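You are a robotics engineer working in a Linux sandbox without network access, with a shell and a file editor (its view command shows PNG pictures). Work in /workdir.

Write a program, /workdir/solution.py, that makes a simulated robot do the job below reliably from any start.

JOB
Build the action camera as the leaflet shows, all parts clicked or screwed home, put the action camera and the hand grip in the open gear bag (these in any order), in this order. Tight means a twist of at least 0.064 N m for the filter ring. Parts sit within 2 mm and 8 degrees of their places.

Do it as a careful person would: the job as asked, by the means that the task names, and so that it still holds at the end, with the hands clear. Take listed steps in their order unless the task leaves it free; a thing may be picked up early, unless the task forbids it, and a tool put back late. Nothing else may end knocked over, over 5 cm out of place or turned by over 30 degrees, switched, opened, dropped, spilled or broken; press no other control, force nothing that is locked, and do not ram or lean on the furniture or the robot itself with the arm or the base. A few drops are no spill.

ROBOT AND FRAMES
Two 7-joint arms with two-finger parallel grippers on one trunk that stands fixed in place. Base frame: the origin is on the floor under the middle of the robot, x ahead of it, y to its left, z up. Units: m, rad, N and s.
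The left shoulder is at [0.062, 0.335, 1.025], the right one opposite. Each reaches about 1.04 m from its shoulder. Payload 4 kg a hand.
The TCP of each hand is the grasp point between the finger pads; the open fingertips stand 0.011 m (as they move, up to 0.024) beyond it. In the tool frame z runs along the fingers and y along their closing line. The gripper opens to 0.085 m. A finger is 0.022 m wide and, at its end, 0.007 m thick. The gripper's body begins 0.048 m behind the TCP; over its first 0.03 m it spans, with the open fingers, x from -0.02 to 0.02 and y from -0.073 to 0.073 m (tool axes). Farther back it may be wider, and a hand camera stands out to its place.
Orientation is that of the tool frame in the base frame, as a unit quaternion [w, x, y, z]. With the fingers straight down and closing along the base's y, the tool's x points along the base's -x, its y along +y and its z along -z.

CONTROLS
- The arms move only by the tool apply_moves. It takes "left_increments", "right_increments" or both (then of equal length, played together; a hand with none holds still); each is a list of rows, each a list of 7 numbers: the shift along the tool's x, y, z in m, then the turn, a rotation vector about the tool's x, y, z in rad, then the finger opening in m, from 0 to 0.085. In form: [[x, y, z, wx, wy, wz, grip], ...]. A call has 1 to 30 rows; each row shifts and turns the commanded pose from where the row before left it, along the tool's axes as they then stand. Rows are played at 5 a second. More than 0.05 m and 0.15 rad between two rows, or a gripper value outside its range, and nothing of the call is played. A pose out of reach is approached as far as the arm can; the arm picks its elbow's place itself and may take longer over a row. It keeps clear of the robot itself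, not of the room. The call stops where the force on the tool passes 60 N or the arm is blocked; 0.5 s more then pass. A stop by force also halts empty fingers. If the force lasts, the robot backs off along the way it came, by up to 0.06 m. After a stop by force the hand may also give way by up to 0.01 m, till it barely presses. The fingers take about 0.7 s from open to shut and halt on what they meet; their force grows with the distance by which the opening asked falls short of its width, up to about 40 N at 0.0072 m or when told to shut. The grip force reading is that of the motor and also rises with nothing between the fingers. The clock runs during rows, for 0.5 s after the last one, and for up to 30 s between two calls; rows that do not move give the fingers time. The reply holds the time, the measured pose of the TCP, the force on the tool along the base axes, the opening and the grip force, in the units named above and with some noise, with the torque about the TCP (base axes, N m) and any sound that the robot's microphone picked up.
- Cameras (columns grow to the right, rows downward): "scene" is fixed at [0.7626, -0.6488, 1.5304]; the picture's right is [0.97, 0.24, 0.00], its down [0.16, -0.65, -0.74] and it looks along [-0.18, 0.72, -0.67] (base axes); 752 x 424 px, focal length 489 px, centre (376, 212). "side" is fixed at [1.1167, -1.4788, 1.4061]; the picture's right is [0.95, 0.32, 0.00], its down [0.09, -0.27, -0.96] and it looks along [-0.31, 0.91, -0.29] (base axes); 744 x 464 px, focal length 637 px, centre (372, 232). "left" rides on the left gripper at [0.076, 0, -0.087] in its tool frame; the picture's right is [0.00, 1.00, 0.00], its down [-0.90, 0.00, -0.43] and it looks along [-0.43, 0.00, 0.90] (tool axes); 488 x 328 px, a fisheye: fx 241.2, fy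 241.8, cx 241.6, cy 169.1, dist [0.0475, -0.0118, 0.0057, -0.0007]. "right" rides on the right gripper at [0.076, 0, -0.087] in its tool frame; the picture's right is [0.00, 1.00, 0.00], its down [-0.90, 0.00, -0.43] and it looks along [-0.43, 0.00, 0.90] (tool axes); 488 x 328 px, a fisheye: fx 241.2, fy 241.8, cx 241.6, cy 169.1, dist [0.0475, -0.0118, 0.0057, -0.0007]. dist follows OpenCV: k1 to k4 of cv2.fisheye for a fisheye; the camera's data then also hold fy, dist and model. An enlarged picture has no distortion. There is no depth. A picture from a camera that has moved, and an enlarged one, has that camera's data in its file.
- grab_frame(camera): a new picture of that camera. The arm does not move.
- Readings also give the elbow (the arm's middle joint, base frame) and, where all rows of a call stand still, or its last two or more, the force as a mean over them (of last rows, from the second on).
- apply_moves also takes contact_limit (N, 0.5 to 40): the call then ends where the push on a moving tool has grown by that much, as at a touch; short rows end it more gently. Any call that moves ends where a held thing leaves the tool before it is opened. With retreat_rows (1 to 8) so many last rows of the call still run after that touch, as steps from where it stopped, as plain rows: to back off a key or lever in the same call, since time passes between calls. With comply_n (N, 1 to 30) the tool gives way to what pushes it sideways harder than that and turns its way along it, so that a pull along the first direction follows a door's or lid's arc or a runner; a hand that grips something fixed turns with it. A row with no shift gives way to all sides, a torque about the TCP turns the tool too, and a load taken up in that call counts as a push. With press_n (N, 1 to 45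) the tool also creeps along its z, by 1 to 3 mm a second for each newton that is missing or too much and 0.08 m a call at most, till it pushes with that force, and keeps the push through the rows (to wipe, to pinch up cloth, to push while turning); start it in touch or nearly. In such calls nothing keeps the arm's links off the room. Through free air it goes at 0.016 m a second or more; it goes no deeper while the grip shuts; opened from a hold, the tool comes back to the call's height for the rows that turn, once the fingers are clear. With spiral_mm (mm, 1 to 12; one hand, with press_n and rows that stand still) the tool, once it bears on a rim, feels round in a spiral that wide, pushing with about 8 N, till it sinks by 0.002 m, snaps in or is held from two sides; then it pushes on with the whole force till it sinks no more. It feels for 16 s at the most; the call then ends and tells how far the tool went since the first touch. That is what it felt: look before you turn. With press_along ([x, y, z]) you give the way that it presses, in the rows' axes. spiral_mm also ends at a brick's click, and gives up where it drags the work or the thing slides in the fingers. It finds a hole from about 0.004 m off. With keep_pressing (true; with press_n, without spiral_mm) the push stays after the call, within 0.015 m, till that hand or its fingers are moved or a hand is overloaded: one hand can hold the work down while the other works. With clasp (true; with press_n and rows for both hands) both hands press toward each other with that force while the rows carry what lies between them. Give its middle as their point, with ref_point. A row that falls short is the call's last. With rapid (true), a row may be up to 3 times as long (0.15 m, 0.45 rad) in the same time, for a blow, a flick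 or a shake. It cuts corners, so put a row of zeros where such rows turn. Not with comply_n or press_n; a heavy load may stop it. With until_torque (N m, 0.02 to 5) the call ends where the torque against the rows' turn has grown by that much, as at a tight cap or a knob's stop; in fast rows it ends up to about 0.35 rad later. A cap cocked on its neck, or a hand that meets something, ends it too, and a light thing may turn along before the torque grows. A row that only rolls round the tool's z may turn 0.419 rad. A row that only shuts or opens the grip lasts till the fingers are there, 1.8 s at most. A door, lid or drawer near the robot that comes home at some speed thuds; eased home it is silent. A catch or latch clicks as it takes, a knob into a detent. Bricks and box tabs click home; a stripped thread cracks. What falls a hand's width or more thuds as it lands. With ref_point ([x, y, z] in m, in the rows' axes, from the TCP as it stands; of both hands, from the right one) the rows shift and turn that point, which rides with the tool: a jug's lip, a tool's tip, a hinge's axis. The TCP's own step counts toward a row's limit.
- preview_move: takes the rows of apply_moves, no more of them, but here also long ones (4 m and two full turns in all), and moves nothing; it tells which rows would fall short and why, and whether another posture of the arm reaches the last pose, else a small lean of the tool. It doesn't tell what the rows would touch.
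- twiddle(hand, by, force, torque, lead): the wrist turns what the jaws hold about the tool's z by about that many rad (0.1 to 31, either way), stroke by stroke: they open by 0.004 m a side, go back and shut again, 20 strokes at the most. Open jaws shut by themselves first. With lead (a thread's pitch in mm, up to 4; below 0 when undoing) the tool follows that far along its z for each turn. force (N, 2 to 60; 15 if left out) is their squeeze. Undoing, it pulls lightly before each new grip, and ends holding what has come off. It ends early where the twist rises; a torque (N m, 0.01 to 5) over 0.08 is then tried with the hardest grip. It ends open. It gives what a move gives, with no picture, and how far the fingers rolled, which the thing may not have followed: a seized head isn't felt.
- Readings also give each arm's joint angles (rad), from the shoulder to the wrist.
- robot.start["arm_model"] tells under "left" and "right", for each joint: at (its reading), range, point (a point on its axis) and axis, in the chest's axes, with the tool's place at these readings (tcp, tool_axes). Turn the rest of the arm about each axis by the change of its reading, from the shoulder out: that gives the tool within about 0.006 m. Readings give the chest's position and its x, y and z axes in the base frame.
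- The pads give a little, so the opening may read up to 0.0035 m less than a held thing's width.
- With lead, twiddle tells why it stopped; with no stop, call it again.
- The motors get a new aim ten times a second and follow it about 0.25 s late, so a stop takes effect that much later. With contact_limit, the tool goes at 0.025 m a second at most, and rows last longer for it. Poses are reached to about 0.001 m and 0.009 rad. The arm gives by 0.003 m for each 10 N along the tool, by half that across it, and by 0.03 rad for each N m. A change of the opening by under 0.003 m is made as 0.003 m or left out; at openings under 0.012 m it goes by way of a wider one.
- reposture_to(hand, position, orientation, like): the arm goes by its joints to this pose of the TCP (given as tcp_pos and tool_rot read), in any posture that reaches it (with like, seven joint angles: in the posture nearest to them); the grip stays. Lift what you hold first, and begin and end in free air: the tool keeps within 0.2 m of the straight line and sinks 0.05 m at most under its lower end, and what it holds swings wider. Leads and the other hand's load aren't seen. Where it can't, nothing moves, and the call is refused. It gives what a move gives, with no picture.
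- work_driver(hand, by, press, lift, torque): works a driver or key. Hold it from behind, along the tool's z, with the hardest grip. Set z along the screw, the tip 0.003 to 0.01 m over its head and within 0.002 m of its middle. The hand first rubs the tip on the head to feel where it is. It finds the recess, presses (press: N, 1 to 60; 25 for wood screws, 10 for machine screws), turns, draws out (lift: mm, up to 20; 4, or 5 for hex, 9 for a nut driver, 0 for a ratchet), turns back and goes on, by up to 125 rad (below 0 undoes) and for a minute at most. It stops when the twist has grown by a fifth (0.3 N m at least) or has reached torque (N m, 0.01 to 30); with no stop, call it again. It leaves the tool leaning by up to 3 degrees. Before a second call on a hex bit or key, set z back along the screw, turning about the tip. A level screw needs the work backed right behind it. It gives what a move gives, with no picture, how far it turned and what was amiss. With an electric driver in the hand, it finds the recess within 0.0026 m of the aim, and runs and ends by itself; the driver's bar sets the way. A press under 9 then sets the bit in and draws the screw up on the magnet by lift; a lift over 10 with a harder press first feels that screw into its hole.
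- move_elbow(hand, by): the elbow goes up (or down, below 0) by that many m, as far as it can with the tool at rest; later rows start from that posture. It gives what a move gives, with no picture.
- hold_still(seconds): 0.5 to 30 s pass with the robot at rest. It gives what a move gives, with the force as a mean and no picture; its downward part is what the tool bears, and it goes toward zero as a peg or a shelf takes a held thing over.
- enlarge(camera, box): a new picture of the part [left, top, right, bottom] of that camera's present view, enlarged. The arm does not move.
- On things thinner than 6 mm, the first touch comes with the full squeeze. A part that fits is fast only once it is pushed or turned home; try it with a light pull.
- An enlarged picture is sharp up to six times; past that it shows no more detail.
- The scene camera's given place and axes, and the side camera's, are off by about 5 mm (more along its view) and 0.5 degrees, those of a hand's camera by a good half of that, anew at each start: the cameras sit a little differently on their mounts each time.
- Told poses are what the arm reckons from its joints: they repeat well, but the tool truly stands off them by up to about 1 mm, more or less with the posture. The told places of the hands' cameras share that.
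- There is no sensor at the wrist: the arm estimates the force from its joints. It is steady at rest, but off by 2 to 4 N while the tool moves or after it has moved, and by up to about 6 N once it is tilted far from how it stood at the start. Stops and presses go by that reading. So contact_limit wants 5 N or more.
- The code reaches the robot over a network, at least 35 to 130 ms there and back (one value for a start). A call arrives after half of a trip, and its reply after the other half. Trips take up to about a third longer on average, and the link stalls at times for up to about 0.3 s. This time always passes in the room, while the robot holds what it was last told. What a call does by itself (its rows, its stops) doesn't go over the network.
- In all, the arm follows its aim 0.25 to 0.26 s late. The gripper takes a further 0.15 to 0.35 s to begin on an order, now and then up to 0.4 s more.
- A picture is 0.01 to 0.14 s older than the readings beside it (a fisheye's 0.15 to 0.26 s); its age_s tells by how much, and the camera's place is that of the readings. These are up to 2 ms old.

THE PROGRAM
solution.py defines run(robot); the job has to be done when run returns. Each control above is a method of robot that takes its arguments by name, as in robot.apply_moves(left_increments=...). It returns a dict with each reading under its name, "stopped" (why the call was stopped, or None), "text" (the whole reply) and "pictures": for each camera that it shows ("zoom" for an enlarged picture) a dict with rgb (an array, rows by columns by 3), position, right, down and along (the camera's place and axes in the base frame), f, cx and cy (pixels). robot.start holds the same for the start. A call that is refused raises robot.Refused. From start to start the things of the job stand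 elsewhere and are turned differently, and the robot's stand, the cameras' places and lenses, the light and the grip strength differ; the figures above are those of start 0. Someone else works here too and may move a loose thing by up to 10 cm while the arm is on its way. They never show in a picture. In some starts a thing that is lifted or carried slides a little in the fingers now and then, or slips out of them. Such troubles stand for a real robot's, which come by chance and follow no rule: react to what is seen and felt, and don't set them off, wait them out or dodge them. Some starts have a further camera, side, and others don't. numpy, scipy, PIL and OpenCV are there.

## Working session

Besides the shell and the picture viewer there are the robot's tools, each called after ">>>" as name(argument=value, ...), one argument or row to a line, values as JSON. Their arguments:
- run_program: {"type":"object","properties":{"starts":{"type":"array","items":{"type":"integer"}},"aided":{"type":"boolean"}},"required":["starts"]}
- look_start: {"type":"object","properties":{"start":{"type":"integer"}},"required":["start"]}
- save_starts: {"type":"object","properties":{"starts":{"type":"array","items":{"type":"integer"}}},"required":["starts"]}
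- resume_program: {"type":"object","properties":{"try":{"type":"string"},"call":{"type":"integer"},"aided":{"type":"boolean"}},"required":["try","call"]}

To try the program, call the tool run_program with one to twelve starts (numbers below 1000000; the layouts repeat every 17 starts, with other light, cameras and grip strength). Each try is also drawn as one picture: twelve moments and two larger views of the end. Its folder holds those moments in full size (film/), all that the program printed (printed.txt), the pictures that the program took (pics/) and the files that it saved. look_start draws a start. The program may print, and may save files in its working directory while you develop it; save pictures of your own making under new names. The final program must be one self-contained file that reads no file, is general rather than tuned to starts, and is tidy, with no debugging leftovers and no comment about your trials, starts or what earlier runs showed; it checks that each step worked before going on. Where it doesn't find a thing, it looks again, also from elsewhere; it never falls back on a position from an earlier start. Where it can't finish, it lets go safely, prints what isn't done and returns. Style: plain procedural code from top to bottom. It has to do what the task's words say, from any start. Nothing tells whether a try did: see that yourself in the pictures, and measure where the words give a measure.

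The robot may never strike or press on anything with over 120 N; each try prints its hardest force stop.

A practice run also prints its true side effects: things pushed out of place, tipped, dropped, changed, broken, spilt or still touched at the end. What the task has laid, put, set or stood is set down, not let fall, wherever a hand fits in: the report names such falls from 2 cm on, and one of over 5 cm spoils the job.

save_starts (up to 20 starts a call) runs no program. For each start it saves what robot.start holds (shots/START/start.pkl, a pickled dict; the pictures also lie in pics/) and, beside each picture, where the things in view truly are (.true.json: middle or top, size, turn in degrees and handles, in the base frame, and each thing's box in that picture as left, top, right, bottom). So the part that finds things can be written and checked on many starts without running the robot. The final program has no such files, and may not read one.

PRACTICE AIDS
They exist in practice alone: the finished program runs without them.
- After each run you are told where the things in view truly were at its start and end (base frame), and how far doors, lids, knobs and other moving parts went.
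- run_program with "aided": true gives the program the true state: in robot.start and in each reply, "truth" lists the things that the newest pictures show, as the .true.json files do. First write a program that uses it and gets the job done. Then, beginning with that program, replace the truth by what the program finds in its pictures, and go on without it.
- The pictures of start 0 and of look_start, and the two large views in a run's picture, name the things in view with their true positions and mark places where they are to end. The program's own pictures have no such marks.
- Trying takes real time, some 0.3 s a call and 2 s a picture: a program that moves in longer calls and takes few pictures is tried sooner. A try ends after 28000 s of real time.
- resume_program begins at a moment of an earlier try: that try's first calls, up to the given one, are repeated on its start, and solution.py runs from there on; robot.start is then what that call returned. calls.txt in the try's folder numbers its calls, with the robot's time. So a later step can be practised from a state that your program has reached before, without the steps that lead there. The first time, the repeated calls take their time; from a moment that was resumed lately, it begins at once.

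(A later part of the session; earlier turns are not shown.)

```bash
cd /workdir; wc -l src/*.py dev/layer.py; cat src/a_geom.py src/b_shapes.py src/c_parts.py
```

```text
   92 src/a_geom.py
  135 src/b_shapes.py
   90 src/c_parts.py
   80 src/d_fit.py
  130 src/e_search.py
  127 src/f_find.py
  222 src/g_move.py
  261 src/h_look.py
  144 src/i_plan.py
  147 src/j_handle.py
  237 src/k_build.py
   95 src/l_job.py
  116 dev/layer.py
 1876 total
from functools import cache
from itertools import product

import cv2
import numpy as np
from scipy.spatial import cKDTree
from scipy.spatial.transform import Rotation

MM = 0.001
UP = np.array([0.0, 0.0, 1.0])
HANDS = ("left", "right")
SHOULDER = {"left": np.array([0.062, 0.335, 1.025]), "right": np.array([0.062, -0.335, 1.025])}
UPPER_ARM, FOREARM, WRIST = 0.4208, 0.3143, 0.3095
OPEN = 0.085

state = {}


def shift(*xyz):
    pose = np.eye(4)
    pose[:3, 3] = np.ravel(xyz)
    return pose


def turn(*rotvec):
    pose = np.eye(4)
    pose[:3, :3] = cv2.Rodrigues(np.ravel(rotvec).astype(float))[0]
    return pose


def inverse(pose):
    return np.linalg.inv(pose)


def carry(pose, points):
    return points @ pose[:3, :3].T + pose[:3, 3]


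def rotvec_of(pose):
    return Rotation.from_matrix(pose[:3, :3]).as_rotvec()


def unit(v):
    return v / np.maximum(np.linalg.norm(v, axis=-1, keepdims=True), 1e-12)


def wrap(angle):
    return (angle + np.pi) % (2 * np.pi) - np.pi


def swing(a, b):
    """Rotation vector of the shortest turn from direction a to direction b."""
    axis = np.cross(a, b)
    return unit(axis) * np.arctan2(np.linalg.norm(axis), a @ b)


def fingers_down(yaw):
    return turn(0, 0, yaw) @ np.diag([-1.0, 1.0, -1.0, 1.0])


def lean_and_yaw(tool):
    lean = swing(-UP, tool[:3, 2])
    upright = turn(-lean) @ tool
    return lean, np.arctan2(-upright[0, 1], upright[1, 1])


def fingertip(opening):
    """How far the fingertips stand beyond the TCP."""
    return np.sqrt(0.05715**2 - (opening / 2 - 0.0055) ** 2) - 0.0326


def posture(hand, tool):
    """Stretch, bearing, downward wrist bend and wrist roll of the arm with its elbow up."""
    span = tool[:3, 3] - WRIST * tool[:3, 2] - SHOULDER[hand]
    stretch, bearing = np.linalg.norm(span), np.arctan2(span[1], span[0])
    inner = np.arccos(np.clip((stretch**2 + FOREARM**2 - UPPER_ARM**2) / (2 * stretch * FOREARM), -1, 1))
    slope = np.arcsin(span[2] / stretch) - inner
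    outward = np.array([np.cos(bearing), np.sin(bearing), 0])
    x, y, _ = (np.cos(slope) * outward + np.sin(slope) * UP) @ tool[:3, :3]
    return stretch, bearing, slope - np.arctan2(tool[2, 2], outward @ tool[:3, 2]), np.arctan2(y, x)


def between(hand, start, goal, step=0.04, twist=0.13):
    """Tool poses along a straight line; the wrist rolls the way that avoids its stop."""
    (lean0, yaw0), (lean1, yaw1) = lean_and_yaw(start), lean_and_yaw(goal)
    (_, bearing0, _, roll0), (_, bearing1, _, roll1) = posture(hand, start), posture(hand, goal)
    guess = roll1 - roll0 + bearing1 - bearing0
    yaw = guess + wrap(yaw1 - yaw0 - guess)
    way = goal[:3, 3] - start[:3, 3]
    count = int(max(np.linalg.norm(way) / step, np.hypot(yaw, np.linalg.norm(lean1 - lean0)) / twist)) + 1
    return [shift(start[:3, 3] + t * way) @ turn(lean0 + t * (lean1 - lean0)) @ fingers_down(yaw0 + t * yaw)
            for t in np.linspace(0, 1, count + 1)[1:]]


# ---------------------------------------------------------------- shapes
# A shape holds convex solids (rows of planes), edge samples (point, tangent, the normals of the two
# faces that meet there, 1 if seen only as an outline) and paint samples (point, normal, colour).

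# Ranges of log(red / green), log(blue / green) and brightness, where the board's mat is neutral.
COLOURS = {"dark": ((-0.15, 0.04), (0.0, 0.25), (0, 0.48)), "grey": ((-0.12, 0.0), (0.06, 0.2), (0.2, 1.1)),
           "white": ((-0.1, 0.02), (0.03, 0.2), (0.5, 9)), "blue": ((-0.8, 0.0), (0.24, 1.3), (0, 1.2)),
           "orange": ((0.3, 0.9), (-1.5, -0.1), (0.2, 9)), "teal": ((-2.5, -0.3), (-0.1, 0.3), (0.1, 9)),
           "red": ((0.45, 2.5), (-0.25, 0.25), (0.15, 9)), "yellow": ((0.15, 0.5), (-3, -0.8), (0.1, 9)),
           "pale": ((-0.05, 0.03), (-0.04, 0.05), (0.3, 9)), "wood": ((0.05, 0.22), (-0.5, -0.09), (0.3, 9))}


def oblong(length, width, cut=(0, 0), x=0.0, y=0.0):
    a, b = length / 2, width / 2
    half = [(a, -b), (a, b)] if not cut[0] else [(a - cut[0], -b), (a, cut[1] - b), (a, b - cut[1]), (a - cut[0], b)]
    return np.vstack([half, -np.array(half)]) + (x, y)


def circle(diameter, x=0.0, y=0.0, count=24):
    angle = np.arange(count) * 2 * np.pi / count
    return np.c_[np.cos(angle), np.sin(angle)] * diameter / 2 / np.cos(np.pi / count) + (x, y)


def edge_samples(a, b, normal_a, normal_b, spacing, outline_only=False):
    count = max(1, int(np.linalg.norm(b - a) / spacing))
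    points = a + np.outer((np.arange(count) + 0.5) / count, b - a)
    return np.hstack([points * MM, np.tile([*unit(b - a), *normal_a, *normal_b, outline_only], (count, 1))])


def paint_samples(corners, normal, colour, spacing):
    middle, sides = corners.mean(0), np.roll(corners, -1, 0) - corners
    count = int(np.linalg.norm(corners - middle, axis=1).max() / spacing)
    a, b = np.mgrid[-count:count + 1, -count:count + 1].reshape(2, -1, 1) * spacing
    points = middle + a * unit(sides[0]) + b * np.cross(normal, unit(sides[0]))
    inward = unit(np.cross(normal, sides))
    depth = (points @ inward.T - (corners * inward).sum(1)).min(1)
    points = points[depth >= min(depth.max() - 1e-6, spacing / 3)]
    return np.hstack([points * MM, np.tile([*normal, list(COLOURS).index(colour)], (len(points), 1))])


def block(outline, levels, colour="dark", spacing=2.0):
    """A convex upright solid. A level is a height, or a height and how far the outline is set in there."""
    outward = unit(np.roll(outline, -1, 0) - outline)[:, ::-1] * (1, -1)
    mitre = outward + np.roll(outward, 1, 0)
    mitre /= (mitre * outward).sum(1, keepdims=True)
    levels = [level if isinstance(level, tuple) else (level, 0) for level in levels]
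    loops = [np.c_[outline - inset * mitre, np.full(len(outline), z)] for z, inset in levels]
    bands = [unit(np.cross(np.roll(a, -1, 0) - a, b - a)) for a, b in zip(loops, loops[1:])]
    faces = [np.tile(-UP, (len(outline), 1)), *bands, np.tile(UP, (len(outline), 1))]
    edges = []
    paint = [paint_samples(loops[0][::-1], -UP, colour, 2 * spacing), paint_samples(loops[-1], UP, colour, 2 * spacing)]
    for i in range(len(outline)):
        j = (i + 1) % len(outline)
        for k, loop in enumerate(loops):
            edges.append(edge_samples(loop[i], loop[j], faces[k][i], faces[k + 1][i], spacing))
        for low, high, band in zip(loops, loops[1:], bands):
            if high[0, 2] - low[0, 2] > 1.5 * spacing:
                edges.append(edge_samples(low[j], high[j], band[i], band[j], spacing, len(outline) > 8))
                paint.append(paint_samples(np.array([low[i], low[j], high[j], high[i]]), band[i], colour, 3 * spacing))
    planes = [np.c_[band, (band * loop).sum(1) * MM] for band, loop in zip(bands, loops)]
    planes = np.vstack([*planes, [*-UP, -levels[0][0] * MM], [*UP, levels[-1][0] * MM]])
    return {"solids": [planes], "edges": np.vstack(edges), "paint": np.vstack(paint)}


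def mark(outline, z, colour=None, spacing=2.0):
    """An outline drawn on an upward face; of two corners, a line."""
    corners = np.c_[outline, np.full(len(outline), z)]
    ends = np.roll(corners, -1, 0) if len(corners) > 2 else corners[1:]
    edges = [edge_samples(a, b, UP, UP, spacing) for a, b in zip(corners, ends)]
    paint = paint_samples(corners, UP, colour, 2 * spacing) if colour else np.zeros((0, 7))
    return {"solids": [], "edges": np.vstack(edges), "paint": paint}


def moved(pose, shape):
    spin, edges, paint = pose[:3, :3].T, shape["edges"].copy(), shape["paint"].copy()
    edges[:, :3], paint[:, :3] = carry(pose, edges[:, :3]), carry(pose, paint[:, :3])
    edges[:, 3:12] = (edges[:, 3:12].reshape(-1, 3) @ spin).reshape(-1, 9)
    paint[:, 3:6] = paint[:, 3:6] @ spin
    solids = [np.c_[s[:, :3] @ spin, s[:, 3] + s[:, :3] @ spin @ pose[:3, 3]] for s in shape["solids"]]
    return {"solids": solids, "edges": edges, "paint": paint}


def joined(*shapes, overlap=3.0):
    """One shape of several; later paint covers the earlier paint that lies within overlap of it."""
    paint = shapes[0]["paint"]
    for shape in shapes[1:]:
        apart = cKDTree(shape["paint"][:, :3]).query(paint[:, :3])[0]
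        paint = np.vstack([paint[apart > overlap * MM], shape["paint"]])
    return {"solids": [solid for shape in shapes for solid in shape["solids"]],
            "edges": np.vstack([shape["edges"] for shape in shapes]), "paint": paint}


def crossing(points, ways, planes, margin=0.0):
    """At what shares of their ways the points enter and leave a solid that is grown by margin."""
    outside = points @ planes[:, :3].T - planes[:, 3] - margin
    rate = ways @ planes[:, :3].T
    share = -outside / np.where(rate == 0, 1e-12, rate)
    return np.where(rate < 0, share, 0).max(1).clip(0), np.where(rate >= 0, share, 1).min(1)


def hidden(points, eye, solids, margin=0.0):
    """Which points have a solid between them and the eye."""
    result = np.zeros(len(points), bool)
    for planes in solids:
        result |= np.less(*crossing(points, eye - points, planes, margin))
    return result


def exposed(shape):
    """The shape without the samples that can't be seen from above."""
    eyes = np.c_[circle(0.3, count=8), np.full(8, 0.2)]
    covered = {key: np.all([hidden(shape[key][:, :3], eye, shape["solids"], -0.15 * MM) for eye in eyes], 0)
               for key in ("edges", "paint")}
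    return dict(shape, **{key: shape[key][~covered[key]] for key in covered})


def visible_edges(shape, eye):
    edges = shape["edges"]
    ray = unit(eye - edges[:, :3])
    a, b = (ray * edges[:, 6:9]).sum(1), (ray * edges[:, 9:12]).sum(1)
    # Beside a face seen almost edge-on, only its outer border can be told.
    crease = np.minimum(a, b) > 0.06
    outline = (a * b < 0) & (np.maximum(a, b) > 0)
    edges = edges[outline | (crease & (edges[:, 12] == 0))]
    return edges[~hidden(edges[:, :3], eye, shape["solids"], -0.15 * MM)]


def points_of(shape):
    return np.vstack([shape["edges"][:, :3], shape["paint"][:, :3]])


def middle_of(shape):
    return (shape["edges"][:, :3].min(0) + shape["edges"][:, :3].max(0)) / 2


# ---------------------------------------------------------------- the things of the job
# Each stands on its origin. Their sizes are given in mm.

def line(a, b, z, spacing=2.0):
    return mark(np.array([a, b]), z, None, spacing)


def walls(height, *outlines):
    return [block(outline, [0, height], spacing=50)["solids"][0] for outline in outlines]


TABLE = 0.74
CASE = oblong(73.7, 47.7, (6.6, 4.4))
LENS_X, BATTERY_X, POST_X, SLOT_X = -15.5, 13.95, 20.0, 29.0

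SHAPES = {
    "body": joined(
        dict(block(CASE, [0.7, 14]), solids=walls(13, oblong(33.7, 47.7, (6.6, 4.4), x=20), oblong(2.7, 39, x=-35.5),
                                                  oblong(60.5, 2.7, y=22.5), oblong(60.5, 2.7, y=-22.5))),
        mark(oblong(8.64, 41.46, x=29.4), 13, "grey", 1.5), mark(oblong(3.04, 33.05, x=SLOT_X), 13, "dark", 1.5),
        line((-34.13, -13.8), (-34.13, 13.8), 14), *[line((x, -20.5), (x, 20.5), 13) for x in (3.2, 5.8, 22.17)],
        *[line((-34.13, 13.8 * side), (-16.8, 21.16 * side), 14) for side in (1, -1)],
        *[line((-16.8, 21.16 * side), (22, 21.16 * side), 14) for side in (1, -1)], overlap=2),
    "memory card": joined(block(oblong(2.15, 32), [0, 24], "blue", 1.0), *[
        moved(turn(0, 0, side) @ turn(0, np.pi / 2, 0), mark(oblong(9.4, 22.1, x=-16.3), 1.08, "pale", 1.0))
        for side in (0, np.pi)], overlap=1.9),
    "battery": joined(block(oblong(15, 40.6), [(0, 0.8), 0.8, 24], "orange", 1.5), mark(oblong(10.1, 24.1), 24.2, "white", 1.5), overlap=2),
    "lens module": joined(block(oblong(36.1, 41.1), [(0, 0.9), 0.9, 24], "grey"), block(circle(18.8), [24, 34.85, (36, 0.96)]),
                          mark(circle(14), 36.2, "blue")),
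    "front cover": joined(block(oblong(74.1, 48.2, (6.8, 4.5)), [0, (17, 0.28)], "teal"), mark(circle(20.9, LENS_X), 17),
                          block(circle(5.45, POST_X, count=12), [17, 21.1, (22.1, 1)])),
    "filter ring": joined(block(circle(28.6), [0, (10, 0.35)], "white", 1.2), mark(circle(21), 9.9, "blue", 1.2), overlap=2),
    "lens cap": block(circle(35.4), [0, 8.5, (10, 1.15)], "dark", 1.5),
    "shutter cap": joined(block(circle(13.57), [0, 7.74, (9, 1.19)], "red", 1.0),
                          moved(turn(np.pi, 0, 0), mark(circle(6.3), 0, "dark", 0.8)), overlap=0),
    "hand grip": joined(block(circle(33.3), [2, 19]), block(circle(33), [19, (60, 1.3)], "yellow"),
                        block(circle(33), [(60, 1.3), 80], "yellow"), block(circle(33.8), [80, 90, (93.8, 7)]),
                        block(circle(5.85, count=12), [93.8, 99], "white")),
    "holder": joined(block(oblong(13.7, 41.65), [0, 8.85], "wood"), mark(oblong(3.7, 33.7), 8.85)),
    "board": exposed(joined(dict(mark(oblong(560, 250), 0, "wood", 10), edges=np.zeros((0, 13))),
                            block(oblong(500, 190), [0, 9], "wood", 10), mark(oblong(490, 182), 9, "pale", 10), overlap=15)),
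    "leaflet": moved(turn(np.pi / 3, 0, 0), joined(
        dict(mark(oblong(422, 304, y=154), 0, "pale", 10), solids=block(oblong(422, 304, y=154), [-4, 0], "pale", 50)["solids"]),
        *[line((-203, y), (203, y), 0, 10) for y in (98, 187, 274)],
        mark(oblong(106, 68, (8, 6), 100, 48), 0, "teal", 4), mark(circle(48, 78, 48), 0, "dark", 4),
        mark(oblong(70, 24, x=-103, y=52), 0, "teal", 4), overlap=8)),
    "bag": dict(joined(block(oblong(161, 111), [0, (122, -3)], "pale", 6), *[
        moved(turn(np.pi / 2 * side, 0, 0), mark(oblong(150, 5, y=113 * side), -58, "orange", 3)) for side in (1, -1)]),
        solids=walls(125, oblong(170, 8, y=57), oblong(170, 8, y=-57), oblong(8, 120, x=82), oblong(8, 120, x=-82))
        + walls(1, oblong(160, 110))),
}
CARD_IN_HOLDER = joined(SHAPES["holder"], SHAPES["memory card"])
FURNITURE = ("board", "leaflet", "bag")
LOOSE = ("hand grip", "front cover", "body", "battery", "lens module", "filter ring", "memory card", "lens cap", "shutter cap")
ROUND = ("filter ring", "lens cap", "shutter cap", "hand grip")
# The turns about its upright after which a thing looks and fits the same.
SAME = {"memory card": 2, "battery": 2, "lens module": 2, "board": 2, "bag": 2}


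def pads_shape(opening):
    """The two finger pads in the tool's frame."""
    arc = np.linspace(0, np.pi / 2, 5)
    corner = np.c_[6.07 + 4.9 * np.cos(arc), 4.9 * np.sin(arc) - 4.9]
    pad = block(np.vstack([(-10.97, -37.42), (10.97, -37.42), corner, corner[::-1] * (-1, 1)]), [0, 5.06, 6.61], "dark", 1.0)
    x, y, z = pad["edges"][:, :3].T / MM
    pad["edges"] = pad["edges"][(y > -37.4) | (z > 5) | (abs(x) > 10.9)]
    pad = moved(shift(0, opening / 2 + 6.61 * MM, fingertip(opening)) @ turn(np.pi / 2, 0, 0), pad)
    return joined(pad, moved(turn(0, 0, np.pi), pad), overlap=0)


@cache
def fingers_shape(opening):
    """The pads, and what carries them."""
    half, tip = opening / 2 / MM, fingertip(opening) / MM
    links = np.float32([(half + 1, tip - 42), (half + 12, tip - 38), (half + 31, tip - 46),
                        (62 + half / 6, tip - 88 - min(half / 2, 12)), (62 + half / 6, -95), (8, -95)])
    finger = moved(turn(np.full(3, 2 * np.pi / 3**1.5)), joined(
        block(oblong(7.4, 33.5, x=half + 10.3, y=tip - 23.25), [-7.5, 7.5]),
        block(cv2.convexHull(links)[:, 0].astype(float), [-18, 18], spacing=3), overlap=0))
    return joined(pads_shape(opening), finger, moved(turn(0, 0, np.pi), finger), overlap=0)


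PALM = joined(
    block(oblong(40, 74), [-104, -48], spacing=4), block(circle(76, count=12), [-330, -104], spacing=6),
    block(oblong(23, 33, x=-41.5), [-121, -85], spacing=3), block(oblong(44, 88, x=55), [-165, -141], spacing=5),
    block(oblong(40, 12, x=55), [-125, -104], spacing=4),
    moved(shift(0.0816, 0, -0.1) @ turn(0, -0.445, 0), block(oblong(24, 32), [-12, 12], spacing=3)), overlap=0)
MOUNT = shift(0.076, 0, -0.087) @ turn(0, -0.445, 0) @ turn(0, 0, np.pi / 2)
```

```bash
cd /workdir; cat src/d_fit.py src/e_search.py src/f_find.py
```

```text
# ---------------------------------------------------------------- fitting shapes to pictures

def camera_of(picture):
    return picture["tool"] @ state["mount"][picture["hand"]]


def pixels(picture, points):
    """Pixel places of points given in the camera's frame."""
    return points[..., :2] / np.maximum(points[..., 2:], 1e-3) * picture["f"] + picture["centre"]


def inside(picture, places, margin=0):
    size = picture["image"].shape[1::-1]
    return ((places > margin) & (places < np.subtract(size, 1 + margin))).all(-1)


def edge_offsets(picture, places, normals, blur):
    """Offset along each normal to the sharp edges near it, and the trust in that offset."""
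    steps = np.arange(-int(2.5 * blur) - 7, int(2.5 * blur) + 8)
    lines = places[:, None] + steps[:, None] * normals[:, None]
    tangents = normals[:, None, ::-1] * (1, -1)
    profile = sum(cv2.remap(picture["image"], (lines + k * tangents).astype(np.float32), None, cv2.INTER_LINEAR,
                            borderMode=cv2.BORDER_REPLICATE) for k in (-3, -1.5, 0, 1.5, 3)) / 5
    slope = profile[:, 2:] - profile[:, :-2]
    steep = np.linalg.norm(slope, axis=2)
    here, before, after = steep[:, 4:-4], steep[:, 3:-5], steep[:, 5:-3]
    # A shadow's border is as steep a few pixels to both sides; a thing's edge isn't.
    sharp = (here - np.minimum(steep[:, :-8], steep[:, 8:]) * 1.3) / (profile[:, 5:-5].mean(2) + 25)
    strength = np.where((here >= before) & (here > after), np.clip((sharp - 0.02) / 0.1, 0, 1), 0)
    place = steps[5:-5] + 0.5 * (before - after) / np.minimum(before + after - 2 * here, -1e-6)
    weight = strength * np.exp(-0.5 * (np.where(strength > 0, place, 0) / blur) ** 2)
    total = weight.sum(1)
    return (weight * place).sum(1) / (total + 1e-9), np.minimum(total, 1)


def edge_terms(shape, pose, picture, blur, others=()):
    """Normal equations for a small move of the shape in its own frame, and the trust in each edge."""
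    camera = camera_of(picture)
    view = inverse(camera) @ pose
    edges = visible_edges(shape, inverse(view)[:3, 3])
    world = carry(pose, edges[:, :3])
    edges = edges[~hidden(world, camera[:3, 3], [*others, *picture["blinds"]], 0.5 * MM)]
    edges = edges[inside(picture, pixels(picture, carry(view, edges[:, :3])), 4)]
    if not len(edges):
        return np.zeros((6, 6)), np.zeros(6), np.zeros(0)
    points = carry(view, edges[:, :3])
    places = pixels(picture, points)
    along = pixels(picture, carry(view, edges[:, :3] + MM * edges[:, 3:6])) - places
    normals = unit(along)[:, ::-1] * (1, -1)
    offsets, trust = edge_offsets(picture, places, normals, blur)
    scale = picture["f"] / points[:, 2:]
    push = np.c_[normals, -(normals * points[:, :2]).sum(1) / points[:, 2]] * scale @ view[:3, :3]
    slopes = np.c_[push, np.cross(edges[:, :3], push)]
    # Edges seen end-on crowd their samples together and count for less.
    weight = trust * np.linalg.norm(along, axis=1) / (scale[:, 0] * MM) / (4 * blur**2)
    return slopes.T * weight @ slopes, slopes.T * weight @ offsets, trust


def motion(step):
    return shift(step[:3]) @ turn(step[3:])


def adjoint(pose):
    """Takes a small move given in a frame at pose to the same move in the outer frame."""
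    spin = pose[:3, :3]
    return np.block([[spin, np.cross(pose[:3, 3], spin.T).T], [np.zeros((3, 3)), spin]])


def refine(shape, pose, picture, doubt, others=()):
    """The pose fitted to the picture's edges, and the share of its edges that show there.
    doubt tells how far it may be from the given pose, along and about the base axes."""
    expected = pose
    for blur in (2, 1.5, 1.5, 1, 1, 1):
        normal, pull, trust = edge_terms(shape, pose, picture, blur, others)
        axes = np.kron(np.eye(2), pose[:3, :3]) / doubt[:, None]
        off = np.r_[pose[:3, 3] - expected[:3, 3], rotvec_of(pose @ inverse(expected))] / doubt
        pose = pose @ motion(np.linalg.solve(normal + axes.T @ axes, pull - axes.T @ off))
    return pose, trust.sum() / max(len(trust), 25)


# ---------------------------------------------------------------- searching pictures for shapes

BINS = 12
NEUTRAL = np.float32(0.4)


def sharp_edges(image):
    """Mask of the sharp edges in a picture, and the direction across each."""
    dx, dy = cv2.Sobel(image, -1, 1, 0, scale=0.25), cv2.Sobel(image, -1, 0, 1, scale=0.25)
    xx, xy, yy = (cv2.GaussianBlur((a * b).sum(2), (0, 0), 0.8) for a, b in ((dx, dx), (dx, dy), (dy, dy)))
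    angle = 0.5 * np.arctan2(2 * xy, xx - yy)
    steep = np.linalg.norm(dx * np.cos(angle)[..., None] + dy * np.sin(angle)[..., None], axis=2)
    rows, columns = np.indices(steep.shape, np.float32)
    beside = {k: cv2.remap(steep, columns + k * np.cos(angle), rows + k * np.sin(angle), cv2.INTER_LINEAR)
              for k in (-4, -1, 1, 4)}
    rise = steep - 1.3 * np.minimum(beside[-4], beside[4])
    mask = (steep >= np.maximum(beside[-1], beside[1])) & (rise > 0.05 * (image.mean(2) + 25))
    mask &= steep > 2.5 * np.percentile(steep, 30)
    _, labels, stats, _ = cv2.connectedComponentsWithStats(mask.astype(np.uint8))
    return mask & (stats[labels, cv2.CC_STAT_AREA] >= 8), angle


def edge_distances(picture):
    """For each edge direction, how many pixels away the nearest such edge is."""
    if "distances" not in picture:
        mask, angle = sharp_edges(picture["image"])
        picture["distances"] = np.array([
            cv2.distanceTransform((~mask | (np.cos(2 * (angle - np.pi * k / BINS)) < 0.8)).astype(np.uint8), cv2.DIST_L2, 3)
            for k in range(BINS)])
    return picture["distances"]


def colour_maps(picture):
    """For each colour, how well each pixel agrees with it."""
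    if "colours" not in picture:
        image = picture["image"] + 8
        value = picture["image"].max(2)
        features = (np.log(image[..., 0] / image[..., 1]), np.log(image[..., 2] / image[..., 1]), value / np.percentile(value, 85))
        picture["colours"] = np.array([
            np.clip(1 - sum(np.maximum(np.maximum(low - feature, feature - high), 0) / softness
                            for feature, (low, high), softness in zip(features, ranges, (0.06, 0.06, 0.15))), 0, 1)
            for ranges in COLOURS.values()], np.float32)
    return picture["colours"]


def colourless(picture):
    """The picture, such that its colours speak neither for nor against a pose."""
    return dict(picture, colours=np.full((len(COLOURS), *picture["free"].shape), NEUTRAL, np.float32))


def thinned(samples, count):
    return samples[np.random.default_rng(0).permutation(len(samples))[:count]].astype(np.float32)


def look_up(picture, maps, layer, views, points):
    """Values of the maps where the points fall in each view, and whether they fall inside."""
    height, width = maps.shape[1:]
    x, y, z = (views[:, k, :3] @ points.T + views[:, k, 3:] for k in range(3))
    z = np.maximum(z, np.float32(0.01))
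    scale = np.float32(picture["f"]) / z
    column, row = ((v * scale + np.float32(c + 0.5)).astype(np.int32) for v, c in zip((x, y), picture["centre"]))
    within = (column >= 0) & (column < width) & (row >= 0) & (row < height)
    index = (layer(x / z, y / z) * height + row) * width + column
    return maps.take(index, mode="clip"), within & picture["free"].take(row * width + column, mode="clip"), scale


def edge_match(edges, views, eyes, picture, tolerance):
    a, b = (eyes @ edges[:, k:k + 3].T > (edges[:, :3] * edges[:, k:k + 3]).sum(1) for k in (6, 9))
    dx, dy, dz = (views[:, k, :3] @ edges[:, 3:6].T for k in range(3))

    def direction(x, y):
        return np.rint(np.arctan2(x * dz - dx, dy - y * dz) * np.float32(BINS / np.pi)).astype(np.int32) % BINS

    distance, within, scale = look_up(picture, edge_distances(picture), direction, views, edges[:, :3])
    closeness = 1 / (1 + np.minimum(distance / (scale * np.float32(tolerance) + 0.7), 10) ** 2)
    seen = within & ((a != b) | (a & (edges[:, 12] == 0)))
    return ((closeness - np.float32(0.35)) * seen).sum(1) / (edges[:, 12] == 0).sum()


def paint_match(paint, views, eyes, picture):
    agreement, within, _ = look_up(picture, colour_maps(picture), lambda x, y: paint[:, 6].astype(np.int32), views, paint[:, :3])
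    seen = within & (eyes @ paint[:, 3:6].T > (paint[:, :3] * paint[:, 3:6]).sum(1))
    return ((agreement - NEUTRAL) * seen).mean(1)


def match(shape, poses, pictures, tolerance, count):
    """How well the edges and colours of the shape at each pose agree with the pictures."""
    edges, paint = thinned(shape["edges"], count), thinned(shape["paint"], count // 2)
    score = np.zeros(len(poses))
    for picture in pictures:
        for chunk in np.array_split(np.arange(len(poses)), len(poses) * count // 100000 + 1):
            views = (inverse(camera_of(picture)) @ poses[chunk]).astype(np.float32)
            eyes = -(views[:, None, :3, 3] @ views[:, :3, :3])[:, 0]
            score[chunk] += edge_match(edges, views, eyes, picture, tolerance) + 0.5 * paint_match(paint, views, eyes, picture)
    return score


def nudged(poses, steps, middle):
    """The poses shifted, and turned about the shape's middle, along the outer frame's axes."""
    spin = Rotation.from_rotvec(steps[:, 3:]).as_matrix()
    result = poses.copy()
    result[:, :3, :3] = spin @ poses[:, :3, :3]
    result[:, :3, 3] += steps[:, :3] + (poses[:, :3, :3] - result[:, :3, :3]) @ middle
    return result


def search(shape, starts, pictures, tolerance, limits, keep=12, finest=0.3 * MM):
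    """Breeds the starts, each within the limits, toward the pose that matches best; returns it and its score."""
    points, middle = shape["edges"][:, :3], middle_of(shape)
    radius = np.linalg.norm(points - middle, axis=1).mean()
    probes = np.c_[thinned(points, 8), np.ones(8)].T
    random = np.random.default_rng(0)
    parent, steps = np.arange(len(starts)), np.zeros((len(starts), 6))
    while True:
        poses = nudged(starts[parent], steps, middle)
        score = match(shape, poses, pictures, tolerance, int(np.clip(30 * radius / tolerance, 150, 400)))
        if tolerance < finest:
            return poses[score.argmax()], score.max()
        places, best = poses[:, :3] @ probes, []
        while len(best) < keep and score.max() > -np.inf:
            best.append(score.argmax())
            score[np.linalg.norm(places - places[best[-1]], axis=1).mean(1) < 1.5 * tolerance] = -np.inf
        brood = np.repeat(best, (240 / np.sqrt(1 + np.arange(len(best)))).astype(int))
        jitter = random.normal(size=(len(brood), 6)) * random.uniform(0.3, 1.3, (len(brood), 1))
        jitter *= tolerance * np.array([1, 1, 1.5, 1.5 / radius, 1.5 / radius, 1 / radius])
        parent = parent[np.r_[best, brood]]
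        steps = np.vstack([steps[best], np.clip(steps[brood] + jitter, -limits, limits)])
        tolerance *= 0.78


# ---------------------------------------------------------------- the map of the table

CELL = 2 * MM
CORNER = np.array([0.1, -0.6])
GRID = CORNER + CELL * np.dstack(np.mgrid[:550, :620])
FLAT = np.array([1.0, 1.0, 0.0, 0.0, 0.0, 1.0])


def cells_of(points):
    cells = np.rint((points[..., :2] - CORNER) / CELL).astype(int).clip(0, np.subtract(GRID.shape[:2], 1))
    return cells[..., 0], cells[..., 1]


def placed(name):
    return moved(state["at"][name], state["shapes"][name])


def relief(*left_out):
    """Height of the table and of all that stands on it, cell by cell."""
    heights = np.full(GRID.shape[:2], TABLE, np.float32)
    for name in set(state["at"]) - set(left_out):
        shape = placed(name)
        window = tuple(slice(max(cells.min() - 4, 0), cells.max() + 5) for cells in cells_of(shape["edges"]))
        sky = np.insert(GRID[window].reshape(-1, 2), 2, TABLE + 1, axis=1)
        for planes in shape["solids"]:
            enter, leave = crossing(sky, -UP, planes)
            heights[window] = np.maximum(heights[window], np.where(enter < leave, TABLE + 1 - enter, 0).reshape(GRID[window].shape[:2]))
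    return heights


def ground():
    """The relief of the furniture alone."""
    return relief(*LOOSE, "holder")


def table_top():
    """The cells that are surely table: those between the feet of the furniture."""
    feet = np.vstack([placed(name)["edges"][:, :3] for name in FURNITURE if name in state["at"]])
    feet = np.transpose(cells_of(feet[feet[:, 2] < TABLE + 0.01]))[:, ::-1].astype(np.int32)
    return cv2.fillConvexPoly(np.zeros(GRID.shape[:2], np.uint8), cv2.convexHull(feet), 1) > 0


def room(blocked):
    return cv2.distanceTransform(np.uint8(~blocked), cv2.DIST_L2, 5) * CELL


def masked(picture, solids, margin):
    """The picture with the pixels left out that show these solids."""
    camera = camera_of(picture)
    height, width = picture["free"].shape
    places = np.dstack(np.meshgrid(np.arange(1.5, width, 4), np.arange(1.5, height, 4)))
    far = carry(camera, np.insert((places.reshape(-1, 2) - picture["centre"]) / picture["f"], 2, 1, axis=1))
    covered = hidden(far, camera[:3, 3], solids, margin).reshape(places.shape[:2]).astype(np.uint8)
    return dict(picture, free=picture["free"] & (cv2.resize(covered, (width, height), interpolation=cv2.INTER_NEAREST) == 0))


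def rests(name):
    """The ways a thing can lie on a level top with its middle over the origin, the upright one first."""
    sides = [(0, 1, 0), (1, 0, 0), (0, -1, 0), (-1, 0, 0)][:1 if name in ROUND else 4 // SAME.get(name, 1)]
    shape, poses = state["shapes"][name], [np.eye(4)]
    for tumble in np.pi / 2 * np.array(sides + [(0, 2, 0)] * (name == "battery")):
        tumbled = moved(turn(tumble), shape)
        poses.append(shift(*-middle_of(tumbled)[:2], -tumbled["edges"][:, 2].min()) @ turn(tumble))
    return poses


def twins(name, pose):
    """The poses that are as good as this one."""
    count = 12 if name in ROUND else SAME.get(name, 1)
    return [pose @ turn(0, 0, 2 * np.pi * k / count) for k in range(count)]


def overturned(name, pose):
    return pose @ shift(2 * middle_of(SHAPES[name])) @ turn(np.pi, 0, 0)


def spread(name, rest, places, heights, yaw_step):
    """Poses of a thing that rests at each of the places, turned every way."""
    upright = rest[2, 2] > 0.9
    span = yaw_step if upright and name in ROUND else 2 * np.pi / (SAME.get(name, 1) if upright else 1)
    poses = np.tile([turn(0, 0, yaw) @ rest for yaw in np.arange(0, span - 1e-6, yaw_step)], (len(places), 1, 1, 1))
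    poses[:, :, :3, 3] += np.c_[places, heights[cells_of(places)]][:, None]
    return poses.reshape(-1, 4, 4)


def square(half, step):
    count = int(round(half / step))
    return np.mgrid[-count:count + 1, -count:count + 1].reshape(2, -1).T * step


def blobs(colour, size, pictures, heights, count):
    """The places where a patch of this colour and size stands out most from what is around."""
    points = np.dstack([GRID, heights + 0.6 * size])[::2, ::2].astype(np.float32)
    evidence = np.zeros(points.shape[:2], np.float32)
    for picture in pictures:
        view = inverse(camera_of(picture))[None].astype(np.float32)
        agreement, within, _ = look_up(picture, colour_maps(picture), lambda x, y: colour, view, points.reshape(-1, 3))
        evidence += (agreement * within).reshape(evidence.shape)
    smooth = cv2.GaussianBlur(evidence, (0, 0), size / CELL / 6)
    xx, xy, yy = (cv2.Sobel(smooth, -1, 2 - k, k) for k in range(3))
    contrast = -(xx + yy) - 0.7 * np.hypot(xx - yy, 2 * xy)
    peaks = (contrast >= cv2.dilate(contrast, np.ones((5, 5)))) & (heights[::2, ::2] < TABLE + 0.06)
    return points[peaks][np.argsort(-contrast[peaks])[:count], :2]


def with_mapped(name, starts):
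    return np.vstack([starts, [state["at"].get(name, starts[0])]])


def find_furniture(name, pictures):
    """Pose of the board, the leaflet or the bag."""
    places = np.array([0.6, 0.0]) + square(0.42, 0.03)
    starts = spread(name, np.eye(4), places, np.full(GRID.shape[:2], TABLE), 0.2)
    return search(SHAPES[name], with_mapped(name, starts), pictures, 0.015, FLAT * 0.3, finest=1.2 * MM)


def find_part(name, pictures):
    """Pose of a part that may lie anywhere, good to a few mm."""
    shape, heights = state["shapes"][name] if name == "body" else SHAPES[name], relief(name)
    size = np.sort(np.ptp(shape["edges"][:, :3], axis=0))[1]
    shares = np.bincount(shape["paint"][:, 6].astype(int)) / len(shape["paint"])
    peaks = np.vstack([blobs(colour, size, pictures, heights, 7) for colour in np.flatnonzero(shares > 0.12)])
    places = (peaks[:, None] + square(0.012, 0.006)).reshape(-1, 2)
    starts = np.vstack([spread(name, rest, places, heights, 0.35) for rest in rests(name)])
    return search(state["shapes"][name], with_mapped(name, starts), pictures, 0.004, FLAT * 0.3, finest=0.8 * MM)
```

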